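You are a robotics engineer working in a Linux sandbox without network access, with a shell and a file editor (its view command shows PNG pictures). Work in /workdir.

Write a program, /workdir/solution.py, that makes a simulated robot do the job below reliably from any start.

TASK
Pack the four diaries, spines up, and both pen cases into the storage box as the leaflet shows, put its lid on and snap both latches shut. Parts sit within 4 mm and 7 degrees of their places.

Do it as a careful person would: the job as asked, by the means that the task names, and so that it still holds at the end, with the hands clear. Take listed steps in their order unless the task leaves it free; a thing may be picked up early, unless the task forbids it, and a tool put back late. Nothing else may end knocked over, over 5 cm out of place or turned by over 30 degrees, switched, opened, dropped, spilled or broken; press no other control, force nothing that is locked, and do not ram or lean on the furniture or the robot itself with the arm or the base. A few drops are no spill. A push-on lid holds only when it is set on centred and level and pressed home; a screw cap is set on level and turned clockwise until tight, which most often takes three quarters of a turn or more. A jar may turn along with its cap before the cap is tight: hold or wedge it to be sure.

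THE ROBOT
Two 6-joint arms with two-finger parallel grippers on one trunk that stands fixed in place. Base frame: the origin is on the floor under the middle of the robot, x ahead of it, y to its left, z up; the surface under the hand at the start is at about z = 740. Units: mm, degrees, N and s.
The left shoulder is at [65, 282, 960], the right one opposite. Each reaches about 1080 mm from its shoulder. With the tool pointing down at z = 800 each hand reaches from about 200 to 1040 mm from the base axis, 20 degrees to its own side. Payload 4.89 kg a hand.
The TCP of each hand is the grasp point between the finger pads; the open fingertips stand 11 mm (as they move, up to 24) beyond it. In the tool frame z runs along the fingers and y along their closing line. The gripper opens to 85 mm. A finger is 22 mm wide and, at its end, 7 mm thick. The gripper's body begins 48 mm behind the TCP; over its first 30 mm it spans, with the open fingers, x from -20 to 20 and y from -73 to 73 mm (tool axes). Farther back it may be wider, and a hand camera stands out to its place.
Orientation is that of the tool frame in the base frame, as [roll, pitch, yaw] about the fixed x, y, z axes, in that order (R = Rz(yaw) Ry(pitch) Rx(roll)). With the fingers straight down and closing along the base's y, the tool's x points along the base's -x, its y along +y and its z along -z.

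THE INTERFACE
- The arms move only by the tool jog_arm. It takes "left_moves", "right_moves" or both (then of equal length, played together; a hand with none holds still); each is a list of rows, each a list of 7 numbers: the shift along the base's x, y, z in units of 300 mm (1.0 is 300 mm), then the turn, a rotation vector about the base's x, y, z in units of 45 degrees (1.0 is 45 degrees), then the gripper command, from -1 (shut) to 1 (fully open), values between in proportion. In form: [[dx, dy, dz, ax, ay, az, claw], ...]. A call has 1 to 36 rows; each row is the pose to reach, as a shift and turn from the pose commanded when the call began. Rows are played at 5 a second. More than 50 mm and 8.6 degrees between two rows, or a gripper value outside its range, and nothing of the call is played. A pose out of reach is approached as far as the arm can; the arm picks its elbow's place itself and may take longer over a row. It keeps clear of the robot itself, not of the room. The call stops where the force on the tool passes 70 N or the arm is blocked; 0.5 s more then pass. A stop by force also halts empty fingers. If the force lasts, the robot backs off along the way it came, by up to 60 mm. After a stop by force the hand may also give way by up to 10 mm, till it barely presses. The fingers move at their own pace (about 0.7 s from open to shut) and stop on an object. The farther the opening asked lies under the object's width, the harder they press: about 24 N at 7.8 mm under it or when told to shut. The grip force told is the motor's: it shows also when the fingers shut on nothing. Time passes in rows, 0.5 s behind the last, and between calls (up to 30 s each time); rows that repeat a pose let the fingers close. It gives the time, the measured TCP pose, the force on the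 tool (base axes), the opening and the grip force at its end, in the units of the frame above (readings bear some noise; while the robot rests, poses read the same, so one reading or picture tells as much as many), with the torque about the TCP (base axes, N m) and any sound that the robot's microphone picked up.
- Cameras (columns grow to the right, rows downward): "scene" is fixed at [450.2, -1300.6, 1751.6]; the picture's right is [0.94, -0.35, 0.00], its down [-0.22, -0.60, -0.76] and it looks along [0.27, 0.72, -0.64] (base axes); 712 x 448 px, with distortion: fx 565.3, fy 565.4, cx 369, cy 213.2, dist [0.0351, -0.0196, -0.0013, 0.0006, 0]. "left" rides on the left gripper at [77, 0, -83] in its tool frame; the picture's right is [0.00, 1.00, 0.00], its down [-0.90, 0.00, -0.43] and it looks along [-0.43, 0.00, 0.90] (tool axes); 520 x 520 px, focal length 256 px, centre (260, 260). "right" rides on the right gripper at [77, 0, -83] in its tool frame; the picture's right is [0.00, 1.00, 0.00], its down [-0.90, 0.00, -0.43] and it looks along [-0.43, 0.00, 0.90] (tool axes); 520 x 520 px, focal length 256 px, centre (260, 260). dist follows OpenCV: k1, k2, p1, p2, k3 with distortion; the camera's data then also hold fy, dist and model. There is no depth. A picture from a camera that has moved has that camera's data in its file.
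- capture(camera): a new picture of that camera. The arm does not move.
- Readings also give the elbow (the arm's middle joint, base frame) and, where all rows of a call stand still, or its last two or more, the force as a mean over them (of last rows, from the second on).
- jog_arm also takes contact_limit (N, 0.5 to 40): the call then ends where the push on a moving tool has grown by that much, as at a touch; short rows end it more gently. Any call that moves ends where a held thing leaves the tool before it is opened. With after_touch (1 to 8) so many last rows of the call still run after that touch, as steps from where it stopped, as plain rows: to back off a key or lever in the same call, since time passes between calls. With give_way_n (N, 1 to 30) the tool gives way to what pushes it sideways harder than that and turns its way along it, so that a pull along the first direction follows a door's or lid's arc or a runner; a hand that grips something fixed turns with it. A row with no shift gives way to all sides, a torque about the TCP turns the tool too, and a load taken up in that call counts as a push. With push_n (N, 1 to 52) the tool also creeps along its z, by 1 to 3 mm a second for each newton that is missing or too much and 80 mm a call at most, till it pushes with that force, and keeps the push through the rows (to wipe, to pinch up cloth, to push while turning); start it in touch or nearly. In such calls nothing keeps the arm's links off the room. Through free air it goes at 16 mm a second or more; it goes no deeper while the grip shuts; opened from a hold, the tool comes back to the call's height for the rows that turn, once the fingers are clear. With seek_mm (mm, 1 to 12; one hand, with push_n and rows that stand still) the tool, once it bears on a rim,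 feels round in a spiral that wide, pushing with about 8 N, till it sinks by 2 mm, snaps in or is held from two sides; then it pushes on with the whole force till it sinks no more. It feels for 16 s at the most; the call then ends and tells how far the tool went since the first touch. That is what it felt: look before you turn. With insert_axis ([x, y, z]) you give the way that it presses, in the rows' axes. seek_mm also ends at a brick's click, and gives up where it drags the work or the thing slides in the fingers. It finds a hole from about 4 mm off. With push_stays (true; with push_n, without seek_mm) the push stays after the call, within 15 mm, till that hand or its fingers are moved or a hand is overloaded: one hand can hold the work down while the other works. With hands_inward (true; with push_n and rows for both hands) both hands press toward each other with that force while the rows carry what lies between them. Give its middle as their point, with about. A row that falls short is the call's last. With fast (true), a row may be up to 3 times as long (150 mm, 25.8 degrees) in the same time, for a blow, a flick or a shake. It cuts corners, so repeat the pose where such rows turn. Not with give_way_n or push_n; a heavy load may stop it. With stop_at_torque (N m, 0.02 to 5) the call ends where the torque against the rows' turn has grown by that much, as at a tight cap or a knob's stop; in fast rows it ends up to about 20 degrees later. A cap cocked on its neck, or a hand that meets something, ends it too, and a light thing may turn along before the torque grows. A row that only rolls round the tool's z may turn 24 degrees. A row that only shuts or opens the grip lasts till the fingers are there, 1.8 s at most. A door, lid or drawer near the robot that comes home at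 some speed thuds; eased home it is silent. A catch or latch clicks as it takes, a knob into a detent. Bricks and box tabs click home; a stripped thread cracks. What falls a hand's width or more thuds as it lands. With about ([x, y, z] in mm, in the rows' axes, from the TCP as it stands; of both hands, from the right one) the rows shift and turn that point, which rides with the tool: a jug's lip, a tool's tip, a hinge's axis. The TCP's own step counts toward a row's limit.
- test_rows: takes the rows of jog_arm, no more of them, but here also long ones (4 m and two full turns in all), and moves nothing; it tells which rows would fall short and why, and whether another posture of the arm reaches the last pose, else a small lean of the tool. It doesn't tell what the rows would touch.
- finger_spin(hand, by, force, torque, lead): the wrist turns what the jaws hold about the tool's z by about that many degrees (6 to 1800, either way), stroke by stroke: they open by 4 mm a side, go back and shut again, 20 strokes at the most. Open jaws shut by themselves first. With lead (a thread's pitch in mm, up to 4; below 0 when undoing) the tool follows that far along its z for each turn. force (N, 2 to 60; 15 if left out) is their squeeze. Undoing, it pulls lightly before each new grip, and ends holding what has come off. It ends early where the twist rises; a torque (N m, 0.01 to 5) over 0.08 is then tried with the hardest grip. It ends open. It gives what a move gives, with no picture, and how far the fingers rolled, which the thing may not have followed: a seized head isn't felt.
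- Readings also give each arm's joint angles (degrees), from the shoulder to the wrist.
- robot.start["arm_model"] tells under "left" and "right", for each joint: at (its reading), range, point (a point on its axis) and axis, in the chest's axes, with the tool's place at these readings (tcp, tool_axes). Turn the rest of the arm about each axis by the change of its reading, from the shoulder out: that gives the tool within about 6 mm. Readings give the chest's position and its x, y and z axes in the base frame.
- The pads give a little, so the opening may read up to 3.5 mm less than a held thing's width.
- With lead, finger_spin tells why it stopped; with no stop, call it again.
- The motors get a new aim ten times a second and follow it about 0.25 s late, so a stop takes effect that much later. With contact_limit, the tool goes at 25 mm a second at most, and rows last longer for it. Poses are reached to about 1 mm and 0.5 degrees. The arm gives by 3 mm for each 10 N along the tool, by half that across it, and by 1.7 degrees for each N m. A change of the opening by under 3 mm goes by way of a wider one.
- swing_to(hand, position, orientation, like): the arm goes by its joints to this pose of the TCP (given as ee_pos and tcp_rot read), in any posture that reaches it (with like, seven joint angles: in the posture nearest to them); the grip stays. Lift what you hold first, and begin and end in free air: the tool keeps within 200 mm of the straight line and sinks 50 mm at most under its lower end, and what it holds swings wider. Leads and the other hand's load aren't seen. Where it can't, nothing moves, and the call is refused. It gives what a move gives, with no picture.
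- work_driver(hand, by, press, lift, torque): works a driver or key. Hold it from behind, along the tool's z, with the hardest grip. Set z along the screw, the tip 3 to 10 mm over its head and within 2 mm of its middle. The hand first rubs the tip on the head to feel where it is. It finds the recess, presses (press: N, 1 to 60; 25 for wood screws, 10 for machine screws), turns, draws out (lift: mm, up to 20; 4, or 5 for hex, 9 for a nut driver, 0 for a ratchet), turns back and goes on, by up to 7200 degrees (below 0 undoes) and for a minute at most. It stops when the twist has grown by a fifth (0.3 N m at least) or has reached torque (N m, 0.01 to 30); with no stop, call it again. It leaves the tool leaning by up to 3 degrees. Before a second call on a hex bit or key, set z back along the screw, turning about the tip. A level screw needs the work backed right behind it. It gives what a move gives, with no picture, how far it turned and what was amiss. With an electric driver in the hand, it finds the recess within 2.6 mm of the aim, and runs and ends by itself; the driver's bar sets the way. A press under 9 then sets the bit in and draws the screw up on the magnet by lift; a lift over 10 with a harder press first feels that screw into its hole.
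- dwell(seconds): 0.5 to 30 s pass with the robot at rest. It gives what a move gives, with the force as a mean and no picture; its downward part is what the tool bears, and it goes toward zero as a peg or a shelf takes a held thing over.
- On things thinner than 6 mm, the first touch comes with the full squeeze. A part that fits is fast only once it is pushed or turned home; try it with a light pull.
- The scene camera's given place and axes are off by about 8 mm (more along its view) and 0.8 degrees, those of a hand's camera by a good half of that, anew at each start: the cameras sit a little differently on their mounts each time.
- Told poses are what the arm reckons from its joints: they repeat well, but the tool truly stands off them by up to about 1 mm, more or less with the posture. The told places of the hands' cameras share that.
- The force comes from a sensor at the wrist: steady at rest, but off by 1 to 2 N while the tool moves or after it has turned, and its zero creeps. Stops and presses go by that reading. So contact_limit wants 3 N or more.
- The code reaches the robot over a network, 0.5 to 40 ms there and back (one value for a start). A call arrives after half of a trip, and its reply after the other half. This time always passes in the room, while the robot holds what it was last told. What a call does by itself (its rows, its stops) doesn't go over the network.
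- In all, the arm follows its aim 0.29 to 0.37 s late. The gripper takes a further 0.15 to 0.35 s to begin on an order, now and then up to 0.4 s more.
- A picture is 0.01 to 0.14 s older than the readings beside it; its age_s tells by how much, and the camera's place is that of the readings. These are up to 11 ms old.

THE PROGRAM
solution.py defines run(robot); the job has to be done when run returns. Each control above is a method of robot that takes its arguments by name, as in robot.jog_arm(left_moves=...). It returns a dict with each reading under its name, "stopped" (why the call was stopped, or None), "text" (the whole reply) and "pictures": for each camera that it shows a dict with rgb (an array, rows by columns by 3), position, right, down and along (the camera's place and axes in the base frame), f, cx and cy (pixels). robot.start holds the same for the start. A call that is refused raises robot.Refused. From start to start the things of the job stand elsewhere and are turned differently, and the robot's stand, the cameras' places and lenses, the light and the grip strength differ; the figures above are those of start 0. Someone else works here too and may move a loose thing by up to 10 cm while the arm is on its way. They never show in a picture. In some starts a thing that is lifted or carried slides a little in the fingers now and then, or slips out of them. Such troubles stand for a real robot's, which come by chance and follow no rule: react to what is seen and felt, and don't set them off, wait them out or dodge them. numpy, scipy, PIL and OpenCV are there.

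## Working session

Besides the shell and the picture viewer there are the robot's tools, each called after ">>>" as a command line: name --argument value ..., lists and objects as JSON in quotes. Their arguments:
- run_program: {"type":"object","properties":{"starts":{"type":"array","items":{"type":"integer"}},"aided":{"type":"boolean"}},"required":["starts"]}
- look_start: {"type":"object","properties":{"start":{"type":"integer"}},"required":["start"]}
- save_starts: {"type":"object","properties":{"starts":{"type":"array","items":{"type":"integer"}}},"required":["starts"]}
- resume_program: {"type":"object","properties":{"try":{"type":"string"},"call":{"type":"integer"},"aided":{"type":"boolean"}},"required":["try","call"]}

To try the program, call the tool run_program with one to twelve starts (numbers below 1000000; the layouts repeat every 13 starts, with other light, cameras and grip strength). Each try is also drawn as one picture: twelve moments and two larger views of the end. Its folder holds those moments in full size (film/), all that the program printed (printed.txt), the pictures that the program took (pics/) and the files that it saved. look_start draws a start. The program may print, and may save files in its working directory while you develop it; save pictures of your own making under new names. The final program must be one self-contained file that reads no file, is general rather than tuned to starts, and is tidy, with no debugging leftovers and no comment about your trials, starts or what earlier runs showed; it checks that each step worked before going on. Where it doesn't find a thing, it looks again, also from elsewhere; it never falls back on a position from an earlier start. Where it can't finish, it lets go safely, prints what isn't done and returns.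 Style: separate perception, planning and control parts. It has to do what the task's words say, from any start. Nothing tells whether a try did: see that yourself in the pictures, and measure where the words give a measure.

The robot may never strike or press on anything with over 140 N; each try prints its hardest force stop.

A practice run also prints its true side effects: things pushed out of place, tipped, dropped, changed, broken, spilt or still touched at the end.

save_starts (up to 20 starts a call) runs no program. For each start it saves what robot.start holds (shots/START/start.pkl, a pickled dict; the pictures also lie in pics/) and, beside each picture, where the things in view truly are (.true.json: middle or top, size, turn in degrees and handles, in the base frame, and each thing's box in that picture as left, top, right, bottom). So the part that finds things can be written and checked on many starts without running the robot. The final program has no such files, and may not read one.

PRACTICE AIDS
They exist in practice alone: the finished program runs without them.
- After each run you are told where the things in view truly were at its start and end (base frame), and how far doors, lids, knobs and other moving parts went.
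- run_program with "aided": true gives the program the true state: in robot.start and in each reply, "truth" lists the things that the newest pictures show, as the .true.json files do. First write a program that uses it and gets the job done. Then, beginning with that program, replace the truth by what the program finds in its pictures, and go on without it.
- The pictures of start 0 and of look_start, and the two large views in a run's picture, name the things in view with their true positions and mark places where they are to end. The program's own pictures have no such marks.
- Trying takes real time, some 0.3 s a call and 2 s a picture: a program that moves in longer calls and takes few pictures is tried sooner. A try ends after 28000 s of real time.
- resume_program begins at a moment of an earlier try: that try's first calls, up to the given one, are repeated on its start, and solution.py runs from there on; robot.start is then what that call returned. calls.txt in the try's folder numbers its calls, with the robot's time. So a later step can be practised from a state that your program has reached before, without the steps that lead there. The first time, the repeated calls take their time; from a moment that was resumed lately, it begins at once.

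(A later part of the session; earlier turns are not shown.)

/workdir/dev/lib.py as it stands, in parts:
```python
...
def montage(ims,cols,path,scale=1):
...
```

View /tmp/m.png

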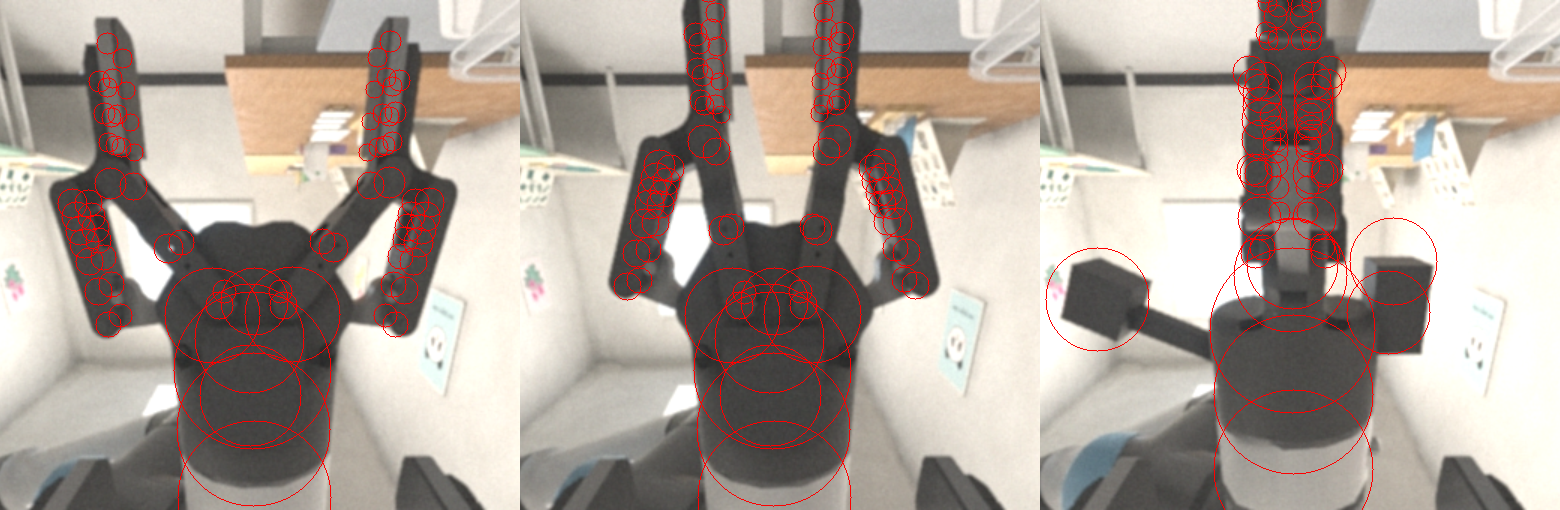

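```bash
cd /workdir; ls; ls dev dev/src runs; cat dev/src/a_head.py; cat dev/src/c_arm.py
```

```text
dev
pics
runs
shots
solution.py
start0
dev:
base.py
e1.py
e2.py
e3.py
e4.py
g2.py
g3.py
g4.py
geo.py
kin.py
lib.py
src

dev/src:
a_head.py
c_arm.py

runs:
002_start2
003_start3
004_start2
005_start2
006_start2
007_start2
008_start2
"""Packs four diaries and two pen cases into the storage box, puts the lid on and latches it.

Perception fits outlines of the known things to the hand cameras' pictures, planning chooses
grasps and paths within the arms' reach, and control carries them out and checks each step.
Lengths are in mm and angles in degrees; a pose is a 4 x 4 matrix in the base frame.
"""
import itertools
import math
from dataclasses import dataclass, field, replace

import cv2
import numpy as np
from scipy.ndimage import gaussian_filter, gaussian_filter1d, map_coordinates
from scipy.optimize import least_squares
from scipy.spatial.transform import Rotation

# ======================================================================================
# The things of the job
# ======================================================================================

TABLE = 740.0


@dataclass(frozen=True)
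class Thing:
    """Something to carry. Its frame lies in the middle of its underside, with z up.

    For a diary, x runs from the front cover to the back and y along the spine; for the lid,
    y runs along the handle. So the fingers always close along x.
    """
    name: str
    size: tuple
    grip: float                 # width between the fingers
    weight: float               # N
    hue: float | None = None    # of the top face; None for white
    slot: float = 0.0           # place along the box's x


DIARY, PEN_CASE = (28.0, 170.0, 124.0), (18.0, 170.0, 120.0)

# The leaflet's steps 2 to 4, two parts to a step, the one at the box's end first. The box's x
# runs from the wide slots to the narrow ones, and the diaries' backs face that way.
PARTS = (
    Thing("blue diary", DIARY, 28.0, 3.9, 217.0, -110.0),
    Thing("pink diary", DIARY, 28.0, 3.9, 338.0, -62.0),
    Thing("purple diary", DIARY, 28.0, 3.9, 272.0, -14.0),
    Thing("white diary", DIARY, 28.0, 3.9, None, 34.0),
    Thing("yellow pen case", PEN_CASE, 18.0, 1.4, 49.0, 115.0),
    Thing("green pen case", PEN_CASE, 18.0, 1.4, 118.0, 77.0),
)
LID = Thing("lid", (246.0, 332.0, 17.0), 20.0, 1.7)

# Heights above the table, or above the lid's underside for its handle.
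RACK_FLOOR, RACK_PEGS = 10.0, 44.0
BOX_FLOOR, BOX_RIBS, BOX_RIM, LID_SEAT = 4.0, 50.0, 165.3, 152.0
HANDLE_FOOT, HANDLE_TOP, HANDLE_REACH = 17.0, 39.0, 63.0

# The box's three beads as rounded rectangles: half length, half width, radius, height.
FOOT_BEAD = (132.5, 90.6, 18.4, 2.0)
FLANGE_BEAD = (159.5, 116.8, 37.0, 151.5)
TOP_BEAD = (149.6, 106.4, 29.2, 163.8)
RIBS, RIB_ROW = (-86.0, -38.0, 10.0, 58.0, 96.0), 48.0

HINGE = (169.5, 144.3)          # a latch's hinge: distance from the box's middle, height
LATCH_HALF = 42.0


class Trouble(Exception):
    """A step did not work out; the message says what was seen or felt."""


# ======================================================================================
# Geometry
# ======================================================================================

DOWN = np.diag([-1.0, 1.0, -1.0, 1.0])
inv = np.linalg.inv


def frame(x=0.0, y=0.0, z=0.0, roll=0.0, tilt=0.0, yaw=0.0):
    """Poses from shifts and turns about the fixed x, y and z; the arguments broadcast."""
    values = np.stack(np.broadcast_arrays(x, y, z, roll, tilt, yaw), axis=-1).astype(float)
    flat = values.reshape(-1, 6)
    poses = np.tile(np.eye(4), (len(flat), 1, 1))
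    poses[:, :3, :3] = Rotation.from_euler("xyz", flat[:, 3:], degrees=True).as_matrix()
    poses[:, :3, 3] = flat[:, :3]
    return poses.reshape(values.shape[:-1] + (4, 4))


def transform(poses, points):
    return np.asarray(points) @ np.swapaxes(poses[..., :3, :3], -1, -2) + poses[..., None, :3, 3]


def combinations(*axes):
    """All combinations of the given values, one array for each argument."""
    return np.array(list(itertools.product(*axes)), float).T


def heading(pose):
    return math.degrees(math.atan2(pose[1, 0], pose[0, 0]))


def slant(pose):
    return math.degrees(math.acos(np.clip(pose[2, 2], -1.0, 1.0)))


def apart(a, b):
    """Distance and angle between two poses."""
    turn = Rotation.from_matrix(b[:3, :3] @ a[:3, :3].T)
    return np.linalg.norm(b[:3, 3] - a[:3, 3]), math.degrees(turn.magnitude())


def close(a, b, distance, angle):
    shift, turn = apart(a, b)
    return shift <= distance and turn <= angle


def facing(pose, other):
    """The pose or its half turn, whichever points its x more like the other's."""
    return pose if pose[:3, 0] @ other[:3, 0] >= 0 else pose @ frame(yaw=180)


def blend(a, b, step, turn, long_way=False):
    """Poses after a up to b, turning about the vertical either way round and tipping the rest."""
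    _, _, sine, cosine = Rotation.from_matrix(b[:3, :3] @ a[:3, :3].T).as_quat()
    spin = (math.degrees(2 * math.atan2(sine, cosine)) + 180) % 360 - 180
    rest = Rotation.from_matrix((frame(yaw=-spin) @ b)[:3, :3] @ a[:3, :3].T).as_rotvec()
    if long_way:
        spin -= math.copysign(360, spin)
    shift = b[:3, 3] - a[:3, 3]
    angle = math.hypot(spin, math.degrees(np.linalg.norm(rest)))
    count = max(1, math.ceil(np.linalg.norm(shift) / step), math.ceil(angle / turn))
    share = np.arange(1, count + 1) / count
    poses = frame(yaw=spin * share)
    poses[:, :3, :3] @= Rotation.from_rotvec(share[:, None] * rest).as_matrix() @ a[:3, :3]
    poses[:, :3, 3] = a[:3, 3] + share[:, None] * shift
    return poses


def densify(poses, step, turn):
    """Close-set poses along a chain of poses, without the first."""
    return np.concatenate([blend(a, b, step, turn) for a, b in itertools.pairwise(poses)])


# ======================================================================================
# Planning: the arms and what is in their way
# ======================================================================================

SIDES = {"left": 1.0, "right": -1.0}
UPPER_ARM, FOREARM, WRIST_ASIDE, WRIST_AHEAD, WRIST_TO_TCP = 425.0, 392.0, 134.0, 100.0, 242.1
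FINGERTIP = 24.0                # beyond the TCP, with the fingers nearly shut
ROOM_LEFT = 600.0               # the arms stay on this side of the left shoulder's column


def arm_root(side):
    return np.array([60.0, 420.0 * SIDES[side], 960.0])


@dataclass
class Posture:
    slack: np.ndarray           # mm left till the arm is stretched; below 0 if out of range
    spin: np.ndarray            # the last joint's angle
    links: np.ndarray           # points in the wrist and the forearm


def posture(side, tools):
    """The arm's posture, elbow up, for each of the tool poses."""
    sign, root, axis = SIDES[side], arm_root(side), tools[..., :3, 2]
    wrist = tools[..., :3, 3] - WRIST_TO_TCP * axis - root
    radius = np.maximum(np.hypot(wrist[..., 0], wrist[..., 1]), WRIST_ASIDE)
    bearing = np.arctan2(wrist[..., 1], wrist[..., 0]) + sign * np.arcsin(WRIST_ASIDE / radius)
    ahead = np.stack([np.cos(bearing), np.sin(bearing), 0 * bearing], axis=-1)
    aside = np.stack([-np.sin(bearing), np.cos(bearing), 0 * bearing], axis=-1)
    link = np.cross(axis, aside)
    squareness = np.linalg.norm(link, axis=-1)
    link /= np.maximum(squareness, 1e-9)[..., None]
    knuckle = wrist - WRIST_AHEAD * link
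    out, up = np.vecdot(knuckle, ahead), knuckle[..., 2]
    span = np.hypot(out, up)
    bend = np.arccos(np.clip((span**2 - UPPER_ARM**2 - FOREARM**2) / (2 * UPPER_ARM * FOREARM),
                             -1, 1))
    lift = np.arctan2(out, up) - np.arctan2(FOREARM * np.sin(bend),
                                            UPPER_ARM + FOREARM * np.cos(bend))
    nod = np.degrees(lift + bend - np.arctan2(-link[..., 2], np.vecdot(link, ahead)))
    spin = sign * np.degrees(np.arctan2(-np.vecdot(tools[..., :3, 1], link),
                                        -np.vecdot(tools[..., :3, 0], link)))
    in_range = ((np.abs(spin) < 170) & (nod > -60) & (nod < 265) & (np.degrees(bend) < 150)
                & (squareness > 0.35))
    vertical = np.array([0.0, 0.0, 1.0])
    end = out[..., None] * ahead + up[..., None] * vertical
    elbow = UPPER_ARM * (np.sin(lift)[..., None] * ahead + np.cos(lift)[..., None] * vertical)
    links = np.stack([wrist, knuckle, end, 0.7 * end + 0.3 * elbow], axis=-2) + root
    slack = UPPER_ARM + FOREARM - span
    return Posture(np.where(in_range, slack, np.minimum(slack, -50.0)), spin, links)


def gripper_balls(opening):
    """Balls (x, y, z, radius in the tool frame) that fill the gripper at this opening."""
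    pad = opening / 2
    tip = math.sqrt(57.5**2 - (pad - 5.7)**2) - 33.0
    inner, outer = np.array([pad + 7.5, tip - 44.5]), np.array([pad + 25.5, tip - 51.0])
    pivot = np.array([30.6, -83.5])
    span = np.linalg.norm(outer - pivot)
    swing = (math.atan2(*(outer - pivot)[::-1])
             - math.acos((31.7**2 + span**2 - 47.7**2) / (2 * 31.7 * span)))
    crank = pivot + 31.7 * np.array([math.cos(swing), math.sin(swing)])
    quarter = [(7.5, pad + 3.7, tip - back, 3.7) for back in (3.7, 13, 23, 33)]
    quarter += [(4.0, pad + 9.5, tip - back, 4.0) for back in (13, 22, 31)]
    quarter += [(13.5, *point, 6.0) for point in np.linspace(inner, (13.2, -77.5), 3)]
    quarter += [(7.5, *(outer + share * (crank - outer)), 6.0)
                for share in (0, 0.1, 0.2, 0.3, 0.45, 0.7, 1)]
    fingers = [(sx * x, sy * y, z, r) for x, y, z, r in quarter for sx in (1, -1) for sy in (1, -1)]
    body = [(0, 18, -85, 22), (0, -18, -85, 22), (0, 0, -112, 38), (0, 0, -145, 40),
            (0, 0, -190, 44), (86, 0, -98, 23), (-43, 0, -82, 19), (-43, 0, -104, 19)]
    return np.array(fingers + body, float)
```

```bash
cd /workdir/dev; cat lib.py; cat base.py; cat geo.py
```

```text
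import numpy as np, cv2, json, pickle
from PIL import Image
from scipy.spatial.transform import Rotation as Rot
class Cam:
    def __init__(s,d,rgb=None):
        s.p=np.array(d['position'],float); s.R=np.array([d['right'],d['down'],d['along']],float)
        s.fx=d['f']; s.fy=d.get('fy',d['f']); s.cx=d['cx']; s.cy=d['cy']; s.dist=np.array(d.get('dist',[0]*5),float)
        s.rgb=d.get('rgb',rgb)
        s.K=np.array([[s.fx,0,s.cx],[0,s.fy,s.cy],[0,0,1]])
    def proj(s,P):
        P=np.atleast_2d(np.array(P,float)); q=(P-s.p)@s.R.T
        return cv2.projectPoints(q,np.zeros(3),np.zeros(3),s.K,s.dist)[0].reshape(-1,2)
    def ray(s,uv):
        uv=np.atleast_2d(np.array(uv,float)); n=cv2.undistortPoints(uv.reshape(-1,1,2),s.K,s.dist).reshape(-1,2)
        d=np.c_[n,np.ones(len(n))]@s.R; return d/np.linalg.norm(d,axis=1,keepdims=True)
    def onz(s,uv,z):
        d=s.ray(uv); return s.p+d*((z-s.p[2])/d[:,2])[:,None]
def load(path):
    path=path.replace('.png','')
    return Cam(json.load(open(path+'.json')),np.array(Image.open(path+'.png').convert('RGB')))
def tri(obs):
    A=np.zeros((3,3));b=np.zeros(3)
    for c,uv in obs:
        d=c.ray(uv)[0]; M=np.eye(3)-np.outer(d,d); A+=M; b+=M@c.p
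    return np.linalg.solve(A,b)
def truth(s):
    th={}
    for c in ['scene','left','right']:
        for t in json.load(open(f'/workdir/shots/{s}/pics/000_{c}.true.json'))['things']: th[t['name']]=t
    return th
def start(s): return pickle.load(open(f'/workdir/shots/{s}/start.pkl','rb'))
def montage(ims,cols,path,scale=1):
    ims=[np.array(Image.open(i).convert('RGB')) if isinstance(i,str) else i for i in ims]
    ims=[np.dstack([i]*3) if i.ndim==2 else i for i in ims]
    if scale!=1: ims=[cv2.resize(i,None,fx=scale,fy=scale,interpolation=cv2.INTER_CUBIC if scale>1 else cv2.INTER_AREA) for i in ims]
    h=max(i.shape[0] for i in ims); w=max(i.shape[1] for i in ims); rows=-(-len(ims)//cols)
    W=np.zeros((rows*h,cols*w,3),np.uint8)
    for k,i in enumerate(ims): W[(k//cols)*h:(k//cols)*h+i.shape[0],(k%cols)*w:(k%cols)*w+i.shape[1]]=i
    Image.fromarray(W).save(path)
import math, json, pickle
import numpy as np, cv2
from scipy.spatial.transform import Rotation as Rot
np.set_printoptions(precision=1, suppress=True, linewidth=200)

def rz(d): return Rot.from_euler('z', d, degrees=True).as_matrix()
def ry(d): return Rot.from_euler('y', d, degrees=True).as_matrix()
def rx(d): return Rot.from_euler('x', d, degrees=True).as_matrix()
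DOWN = np.diag([-1., 1., -1.])

class Hand:
    def __init__(s, rig, side): s.rig=rig; s.side=side; s.claw=1.0
    @property
    def p(s): return np.array(s.rig.last[s.side+'_ee_pos'],float)
    @property
    def R(s): return Rot.from_euler('xyz', s.rig.last[s.side+'_tcp_rot'], degrees=True).as_matrix()
    @property
    def F(s): return np.array(s.rig.last[s.side+'_ft_force'],float)
    @property
    def T(s): return np.array(s.rig.last[s.side+'_ft_torque'],float)
    @property
    def w(s): return s.rig.last[s.side+'_width']
    def show(s,tag=''):
        L=s.rig.last
        print(tag,s.side,'t',L['t'],'p',s.p,'rot',L[s.side+'_tcp_rot'],'F',s.F,'T',L[s.side+'_ft_torque'],'w',s.w,'g',L[s.side+'_grip_force'],'stop',L['stopped'],{k:v for k,v in L.items() if 'sound' in k})
    def rows(s, poses, step=35., turn=8., width=None):
        p0,R0=s.p,s.R; pa,Ra=p0,R0; rows=[]
        if width is not None: s.claw=float(np.clip(width/42.5-1,-1,1))
        for pb,Rb in poses:
            pb=np.array(pb,float); Rb=Ra if Rb is None else Rb
            rv=Rot.from_matrix(Rb@Ra.T).as_rotvec()
            n=max(1,math.ceil(np.linalg.norm(pb-pa)/step),math.ceil(np.degrees(np.linalg.norm(rv))/turn))
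            for i in range(1,n+1):
                p=pa+(pb-pa)*i/n; R=Rot.from_rotvec(rv*i/n).as_matrix()@Ra
                if ik(s.side,p,R)[1]<0: print('OUT OF REACH',p,ik(s.side,p,R))
                rows.append([*((p-p0)/300),*(Rot.from_matrix(R@R0.T).as_rotvec(degrees=True)/45),s.claw])
            pa,Ra=pb,Rb
        return [[float(x) for x in r] for r in rows]
    def go(s,p,R=None,step=35.,turn=8.,width=None,**kw):
        return s.path([(p,R)],step,turn,width,**kw)
    def path(s,poses,step=35.,turn=8.,width=None,**kw):
        rows=s.rows(poses,step,turn,width)
        assert len(rows)<=36,len(rows)
        return s.rig.call('jog_arm',**{s.side+'_moves':rows},**kw)
    def by(s,d,**kw): return s.go(s.p+np.array(d,float),**kw)
    def grip(s,width,n=1):
        s.claw=float(np.clip(width/42.5-1,-1,1))
        return s.rig.call('jog_arm',**{s.side+'_moves':[[0,0,0,0,0,0,s.claw]]*n})
    def snap(s): return s.rig.call('capture',camera=s.side)

class Rig:
    def __init__(s,robot):
        s.robot=robot; s.last=dict(robot.start); s.L=Hand(s,'left'); s.Rr=Hand(s,'right'); s.truth={}
        s.note(robot.start)
    def note(s,r):
        tr=r.get('truth')
        if tr:
            if isinstance(tr,dict): tr=tr.get('things',[])
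            for t in tr: s.truth[t['name']]=t
    def call(s,name,**kw):
        r=getattr(s.robot,name)(**kw)
        for k in [k for k in s.last if 'sound' in k]: del s.last[k]
        s.last.update(r); s.note(r); return r
def cam_pose(campos,R): return np.array(campos,float)-R@np.array([77,0,-83.]),R
def look(campos,target,xhint):
    z=np.array(target,float)-campos; z/=np.linalg.norm(z); x=np.array(xhint,float); x-=z*(x@z); x/=np.linalg.norm(x)
    return cam_pose(campos,np.c_[x,np.cross(z,x),z])
def ik(side,p,R):
    s=1 if side=='left' else -1
    z=R[:,2]; W=np.array(p)-242.1*z-np.array([60,420*s,960.])
    r=math.hypot(W[0],W[1]); az=math.atan2(W[1],W[0])+s*math.asin(134/r)
    f=np.array([math.cos(az),math.sin(az),0]); n=np.array([-f[1],f[0],0])
    a=np.cross(z,n); a/=np.linalg.norm(a)
    P=W-100*a; u,v=P@f,P[2]; d=math.hypot(u,v)
    c=(d*d-425**2-392**2)/(2*425*392); el=math.acos(np.clip(c,-1,1))
    q2=math.atan2(u,v)-math.atan2(392*math.sin(el),425+392*math.cos(el))
    pitch=math.atan2(-a[2],a@f); q5=q2+el-pitch
    q6=math.acos(np.clip(-s*(z@n),-1,1))
    q7=s*math.atan2(-(R[:,1]@a),-(R[:,0]@a))
    return np.degrees([-s*az,q2,0,el,q5,q6,q7]),817-d
from lib import *
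from base import rz
from scipy.optimize import least_squares
from scipy.ndimage import map_coordinates, gaussian_filter1d
np.set_printoptions(precision=2,suppress=True,linewidth=200)
def proj(d,he,P):
    R=np.array([d['right'],d['down'],d['along']]); q=((P-d['position'])@R.T-he[:3])@Rot.from_rotvec(np.radians(he[3:6])).as_matrix()
    f=d['f']+(he[6] if len(he)>6 else 0)
    return q[...,:2]/q[...,2:]*f+[d['cx']-.5,d['cy']-.5]
def rrect(a,b,r,z,n=(24,16,3)):
    P=[];T=[]
    for k,(sx,sy) in enumerate(((1,1),(-1,1),(-1,-1),(1,-1))):
        for t in (np.arange(n[2])+.5)/n[2]:
            an=(k+t)*np.pi/2; P.append([sx*(a-r)+r*np.cos(an),sy*(b-r)+r*np.sin(an),z]); T.append([-np.sin(an),np.cos(an),0])
    for s in(1,-1):
        for t in np.linspace(-1,1,n[0]): P.append([t*(a-r),s*b,z]); T.append([-s,0,0])
        for t in np.linspace(-1,1,n[1]): P.append([s*a,t*(b-r),z]); T.append([0,s,0])
    return np.array(P),np.array(T)
def world(pose,P): return P@rz(pose[2]).T+[pose[0],pose[1],0]
def measure(d,he,P,T,win,kind='ridge',sig=1.2):
    g=d['rgb'].astype(float).mean(2)
    u=proj(d,he,P); t=proj(d,he,P+T)-u; t/=np.linalg.norm(t,axis=1,keepdims=True); n=np.c_[-t[:,1],t[:,0]]
    s=np.arange(-win-4,win+4.01,.25)
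    pr=0
    for a in(-2,-1,0,1,2):
        xy=u[:,None]+n[:,None]*s[None,:,None]+a*t[:,None]; pr=pr+map_coordinates(g,[xy[...,1],xy[...,0]],order=1)/5
    r=-gaussian_filter1d(pr,sig*4,axis=1,order=2,truncate=6)*16 if kind=='ridge' else np.abs(gaussian_filter1d(pr,sig*4,axis=1,order=1))*4
    r[:,abs(s)>win]=-9; k=r.argmax(1); ok=(r.max(1)>1.5)&(abs(s[k])<win)&(u[:,0]>5)&(u[:,0]<515)&(u[:,1]>5)&(u[:,1]<303)
    return u+n*s[k][:,None],n,ok
def ortho(d,he,pose,z,xr,yr,res):
    X,Y=np.meshgrid(np.arange(*xr,res),np.arange(*yr,res)); u=proj(d,he,world(pose,np.dstack([X,Y,X*0+z]))).astype(np.float32)
    return cv2.remap(d['rgb'],u[...,0],u[...,1],cv2.INTER_CUBIC)
log=pickle.load(open('/workdir/runs/004_start2/log.pkl','rb')); D={l[0]:l[4] for l in log}
if __name__=='__main__':
    V=[D[k] for k in D if k.startswith('box') and k!='boxside']+[D['latchtop']]
    x=np.r_[np.zeros(7),773,-190,-89.6,130,85,15,742]
    for win in(12,8,6,4,3,2,2):
        P,T=rrect(*x[10:14]); M=[measure(d,x[:7],world(x[7:10],P),T@rz(x[9]).T,win) for d in V]
        def res(x):
            Pw=world(x[7:10],rrect(*x[10:14])[0])
            return np.concatenate([((proj(d,x[:7],Pw)-m)*n).sum(1)[ok] for d,(m,n,ok) in zip(V,M)]+[x[:3]/5*.3,x[3:6]/.5*.3,[x[6]/3*.3,(x[13]-742)/2*.3]])
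        o=least_squares(res,x,loss='cauchy',f_scale=win/8); x=o.x; print(win,x,np.median(abs(o.fun)),len(o.fun))
    np.save('/tmp/he2.npy',x)
    ims=[]
    for z in (742,745,778,782,786,790):
        im=np.mean([ortho(d,x[:7],x[7:10],z,(-150,150),(-100,100),.4) for d in V[:5]],0); ims.append(np.clip((im-70)*2,0,255).astype(np.uint8))
    montage(ims,2,'/tmp/m.png')
```

```bash
cd /workdir/dev; cat e1.py; echo ------; cat e2.py; echo -----; cat e3.py; echo -----; cat e4.py; cat ../shots/2/pics/000_scene.true.json | head -c 5000; ls ../runs/*/ ../runs/004_start2/pics | head -120
```

```text
def run(robot):
    g=Rig(robot); r=g.Rr; l=g.L
    print(robot.start.get('truth'))
    a=r.go([600,-200,1100],ry(-40)@DOWN); print(a.keys(), a['text'], a['pictures'].keys())
    R=ry(-35)@DOWN
    for cp in ([860,-170,1060],[940,-60,1040],[940,-170,1040],[940,-280,1040]):
        r.go(*cam_pose(cp,R)); r.show(); a=r.snap()
    print(a.keys(),a['text'])
    r.go(*cam_pose([780,-330,1180],DOWN)); r.show(); r.snap()
    r.go(*cam_pose([780,-330,1060],DOWN)); r.show(); r.snap()
    r.go(*cam_pose([780,-330,1160],ry(20)@DOWN)); r.show(); r.snap()
    r.go(*cam_pose([780,-690,1100],DOWN)); r.show(); r.snap()
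    l.go(*cam_pose([760,30,1150],DOWN)); l.show(); l.snap()
------
def run(robot):
    g=Rig(robot); r=g.Rr; l=g.L; log=[]
    def shot(h,tag):
        h.grip((h.claw+1)*42.5,2)
        a=h.snap(); h.show(tag); log.append((tag,h.side,h.p,h.R,a['pictures'][h.side]))
    l.go([560,330,1100])
    B=np.array([773,-190,0.])
    for yaw,z in((0,1130),(60,1100),(120,1160),(-60,1100),(-120,1160),(0,1020)):
        r.go(*cam_pose(B+[0,0,z]+rz(yaw)@[-25,0,0],rz(yaw)@DOWN)) if abs(yaw)!=60 or yaw>0 else (r.go(*cam_pose(B+[0,0,z],DOWN)),r.go(*cam_pose(B+[0,0,z]+rz(yaw)@[-25,0,0],rz(yaw)@DOWN)))
        shot(r,f'box{yaw}_{z}')
    r.go(*cam_pose([765,-370,1020],DOWN)); shot(r,'latchtop')
    r.go(*cam_pose([640,-375,1020],ry(-60)@DOWN))
    r.go(*cam_pose([620,-375,880],ry(-85)@DOWN)); shot(r,'latchside')
    r.go(*cam_pose([665,-400,880],ry(-85)@DOWN)); shot(r,'latchside2')
    r.go(*cam_pose([560,-375,880],ry(-85)@DOWN))
    r.go(*cam_pose([540,-190,850],ry(-80)@DOWN)); shot(r,'boxside')
    r.go(*cam_pose([560,-560,900],ry(-70)@DOWN))
    r.go(*look([720,-450,810],[909,-576,750],[0,0,-1])); shot(r,'lidside')
    r.go(*cam_pose([780,-576,1060],ry(-15)@DOWN)); shot(r,'lidtop')
    r.go(*cam_pose([860,-590,900],rz(25)@ry(-15)@DOWN)); shot(r,'lidtop2')
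    r.go(*look([850,-460,930],[909,-576,750],[0,0,-1])); shot(r,'lidtop3')
    r.go([560,-300,1100],DOWN)
    for yaw,z in((0,1120),(70,1100),(-80,1120)):
        l.go(*cam_pose(np.array([740,120,z])+rz(yaw)@[-25,0,0],rz(yaw)@DOWN)); shot(l,f'rack{yaw}')
    l.go(*cam_pose([560,250,1050],ry(-30)@DOWN))
    l.go(*look([560,260,860],[700,130,790],[0,0,-1])); shot(l,'rackside')
    l.go(*look([560,330,900],[700,130,790],[0,0,-1]))
    l.go(*look([760,310,900],[770,190,770],[0,0,-1])); shot(l,'rackside2')
    l.by([0,0,150])
    l.go(*look([500,70,1000],[500,-100,1000],[0,0,-1]))
    r.go([500,-100,960],rz(90)@DOWN); shot(l,'grip85')
    for w in (45,30,0):
        r.grip(w); r.show(); shot(l,f'grip{w}')
    r.go([500,-100,940],DOWN); r.show(); shot(l,'gripside')
    pickle.dump(log,open('log.pkl','wb'))
-----
def run(robot):
    g=Rig(robot); r=g.Rr; l=g.L; log=[]
    def shot(h,tag):
        a=h.snap(); h.show(tag); log.append((tag,h.side,h.p,h.R,a['pictures'][h.side]))
    def tr(*names):
        g.call('capture',camera='scene')
        for n in names:
            for k,t in g.truth.items():
                if n in k: print('   ',k,t['centre'],t.get('yaw'),t.get('tilt'),t.get('now'))
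    l.go([560,330,1100])
    B=np.array([773,-190.5,0.]); by=-89.6
    W=lambda *v:B+rz(by)@np.array(v,float)
    for name,sx,depth,off in(('purple diary',34,22,45),):
        t=g.truth[name]; c=np.array(t['centre']); th=t['size'][0]; top=t['foot_top_z'][1]
        R=rz(83)@DOWN; p=np.array([c[0],c[1],top+23-depth])+off*R[:,0]
        r.go(p+[0,0,50],R,width=th+14); shot(r,'pre'+name)
        r.go(p,R,step=10,contact_limit=6); r.show('down')
        r.grip(0); r.grip(0,3); r.show('grip')
        r.by([0,0,10],step=5); r.grip(0,3); r.show('lift')
        if depth==8:
            for d in(1,-1):
                r.go(p+[0,0,10]+R[:,1]*d*6,step=.5,contact_limit=3); r.show('play'); r.go(p+[0,0,10])
        r.by([0,0,35],step=10); r.by([-5,-15,130],step=20); r.grip(0,3); shot(r,'held'+name); tr(name,'rack')
        R=rz(by+90)@DOWN; q=W(sx,0,top-6+23-depth)+off*R[:,0]
        r.go(q+[0,0,175],R,step=25,turn=6); r.go(q+[0,0,55],R,step=20); shot(r,'over'+name); tr(name)
        r.go(q+[0,0,8],R,step=5,contact_limit=5); r.show('in'); r.go(q+[0,0,-6],R,step=1,contact_limit=5); r.show('seat'); tr(name)
        r.grip(th+5); r.show('open'); r.by([0,0,60],step=10); r.by([0,0,110]); shot(r,'after'+name); tr(name,'storage')
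    t=g.truth['handled box lid']; R=rz(25-180+180)@DOWN; p=np.array([909,-576,783.])
    r.go(p+[-30,0,200],R,width=45); r.go(p+[0,0,40]); r.go(p,step=8,contact_limit=5); r.show('lid'); r.grip(0); r.grip(0,3); r.show('g')
    r.by([0,0,30],step=8); r.grip(0,3); shot(r,'heldlid'); r.by([-20,0,180],step=20)
    R=rz(by+180)@DOWN; r.go(W(0,0,990),R,step=25,turn=6); r.go(W(0,0,965),R); shot(r,'overlid'); tr('lid')
    r.go(W(0,0,920),step=1.5,contact_limit=6); r.show('lidon'); tr('lid','storage')
    r.grip(45); r.by([0,0,150]); r.go(W(0,50,1130),DOWN,width=85); shot(r,'lidon'); tr('lid')
    # latch at box +x
    Rl=rz(by)@ry(55)@rz(180)@DOWN
    tip=lambda x,z:W(x,0,z)-24*Rl[:,2]-11*Rl[:,0]
    r.go(tip(230,1000),Rl,width=0); r.go(tip(215,850)); r.go(tip(188,858),step=5); shot(r,'under')
    for a in range(130,-15,-10):
        rad=24 if a<100 else 27
        r.go(tip(169.5+rad*math.sin(math.radians(a))+4*math.cos(math.radians(a)),884+rad*math.cos(math.radians(a))-4*math.sin(math.radians(a))),step=3,contact_limit=25); r.grip(0,2); r.show(f'a{a}')
        if a%30==0: shot(r,f'l{a}'); tr('right ribbed','storage')
        if a==60:
            p=r.p; r.by([0,-25,-10]); r.grip(0,5); tr('right ribbed'); r.go(p,step=3)
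    r.by([0,-30,20]); shot(r,'end'); tr('right ribbed','storage','lid')
    pickle.dump(log,open('log.pkl','wb'))
-----
def run(robot):
    g=Rig(robot); r=g.Rr; l=g.L
    def tr(*names):
        g.call('capture',camera='scene')
        print('   ',[(k[:9],t['centre'],t.get('now')) for n in names for k,t in g.truth.items() if n in k])
    def sh(h,tag): print(tag,h.p,h.F,g.last['stopped'] and 'STOP',[x for x in g.last['text'].split('\n') if 'click' in x or 'sound' in x or 'heard' in x],[k for k in g.last if 'hear' in k or 'sound' in k])
    B=np.array([773,-190.5,0.]); by=-89.6
    W=lambda *v:B+rz(by)@np.array(v,float)
    Rl=rz(by)@ry(55)@rz(180)@DOWN
    tip=lambda x,z:W(x,0,z)-24*Rl[:,2]+11*Rl[:,0]
    r.go(tip(230,1000),Rl,width=0); r.go(tip(220,860),step=20); r.go(tip(215,850)); r.go(tip(180,850),step=5); sh(r,'under')
    for z in(865,880,895,903):
        r.go(tip(180,z),step=4); sh(r,z); tr('right ribbed','storage')
    for x in(178,176,174,172,170,168):
        r.go(tip(x,903),step=1); sh(r,x); tr('right ribbed','storage')
    r.go(tip(200,903)); r.snap(); r.go(tip(200,1000)); tr('right ribbed','storage','lid'); r.go([600,-400,1100],DOWN)
    by+=180
    Rl=rz(by)@rx(-42)@rz(180)@DOWN
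    Rl=rz(by)@rx(42)@rz(180)@DOWN if Rl[0,2]<0 else Rl
    tip=lambda x,v,z:W(x,v,z)-24*Rl[:,2]+11*Rl[:,0]
    l.go(tip(215,60,1000),Rl,width=0); l.go(tip(215,60,850),step=20); l.go(tip(184,28,845),step=5); sh(l,'under'); tr('left ribbed','storage')
    for z in(865,880,895,900):
        l.go(tip(181,28,z),step=4); sh(l,z); tr('left ribbed','storage')
{"time_s": 0.0, "things": [{"name": "ribbed storage box", "centre": [773.0, -190.0, 822.0], "size": [345.0, 236.0, 165.0], "yaw": -90.0, "tilt": 0, "foot_top_z": [740.0, 905.0], "box": [284, 65, 478, 274]}, {"name": "blue diary", "centre": [773.0, 102.0, 812.0], "size": [28.0, 170.0, 124.0], "yaw": 173.0, "tilt": 0, "foot_top_z": [750.0, 874.0], "box": [267, 260, 347, 355]}, {"name": "pink diary", "centre": [921.0, 84.0, 812.0], "size": [28.0, 170.0, 124.0], "yaw": 173.0, "tilt": 0, "foot_top_z": [750.0, 874.0], "box": [185, 217, 271, 337]}, {"name": "purple diary", "centre": [721.0, 108.0, 812.0], "size": [28.0, 170.0, 124.0], "yaw": 173.0, "tilt": 0, "foot_top_z": [750.0, 874.0], "box": [323, 275, 375, 342]}, {"name": "white diary", "centre": [869.0, 91.0, 812.0], "size": [28.0, 170.0, 124.0], "yaw": 173.0, "tilt": 0, "foot_top_z": [750.0, 874.0], "box": [214, 232, 298, 352]}, {"name": "green pen case", "centre": [821.0, 96.0, 810.0], "size": [18.0, 170.0, 120.0], "yaw": 173.0, "tilt": 0, "foot_top_z": [750.0, 870.0], "box": [244, 248, 319, 365]}, {"name": "yellow pen case", "centre": [673.0, 114.0, 810.0], "size": [18.0, 170.0, 120.0], "yaw": 173.0, "tilt": 0, "foot_top_z": [750.0, 870.0], "box": [358, 293, 399, 361]}, {"name": "handled box lid", "centre": [909.0, -576.0, 760.0], "size": [332.0, 246.0, 40.0], "yaw": -155.0, "tilt": 0, "foot_top_z": [740.0, 779.0], "handles": [[909.0, -576.0, 778.0]], "box": [319, -6, 473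, 83]}, {"name": "right ribbed box latch", "centre": [775.0, -375.0, 876.0], "handles": [[775.0, -380.0, 867.0]], "moves": "turns", "axis": [1.0, 0.01, 0.0], "pivot": [774.0, -360.0, 884.0], "now": 120.0, "shut_open": [0.0, 120.0], "box": [399, 66, 449, 93]}, {"name": "left ribbed box latch", "centre": [772.0, -5.0, 876.0], "handles": [[772.0, -1.0, 867.0]], "moves": "turns", "axis": [-1.0, -0.01, 0.0], "pivot": [772.0, -21.0, 884.0], "now": 120.0, "shut_open": [0.0, 120.0], "box": [311, 226, 369, 264]}, {"name": "book rack", "centre": [800.0, 99.0, 762.0], "size": [297.0, 130.0, 44.0], "yaw": -7.0, "tilt": 0, "foot_top_z": [740.0, 784.0], "box": [356, 321, 397, 367]}]}../runs/002_start2/:
pics

../runs/003_start3/:
calls.txt
film
film.png
pics
printed.txt
solution.py

../runs/004_start2/:
calls.txt
film
film.png
log.pkl
pics
printed.txt
solution.py

../runs/004_start2/pics:
000_left.json
000_left.png
000_right.json
000_right.png
000_scene.json
000_scene.png
004_right.json
004_right.png
008_right.json
008_right.png
011_right.json
011_right.png
016_right.json
016_right.png
020_right.json
020_right.png
024_right.json
024_right.png
027_right.json
027_right.png
032_right.json
032_right.png
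035_right.json
035_right.png
040_right.json
040_right.png
045_right.json
045_right.png
049_right.json
049_right.png
052_right.json
052_right.png
056_right.json
056_right.png
061_left.json
061_left.png
064_left.json
064_left.png
068_left.json
068_left.png
073_left.json
073_left.png
077_left.json
077_left.png
084_left.json
084_left.png
087_left.json
087_left.png
091_left.json
091_left.png
094_left.json
094_left.png
098_left.json
098_left.png

../runs/005_start2/:
calls.txt
film
film.png
pics
printed.txt
solution.py

../runs/006_start2/:
calls.txt
film
film.png
pics
printed.txt
solution.py

../runs/007_start2/:
calls.txt
film
film.png
log.pkl
pics
printed.txt
solution.py

../runs/008_start2/:
calls.txt
film
film.png
pics
printed.txt
solution.py
```

```bash
cd /workdir/dev; python -c "
from geo import *
ks=['box0_1130','box60_1100','box0_1020','lidtop','rack0','rack70']
montage([D[k]['rgb'] for k in ks],3,'/tmp/m.png',1.25)
"
```

```text
(no output)
```

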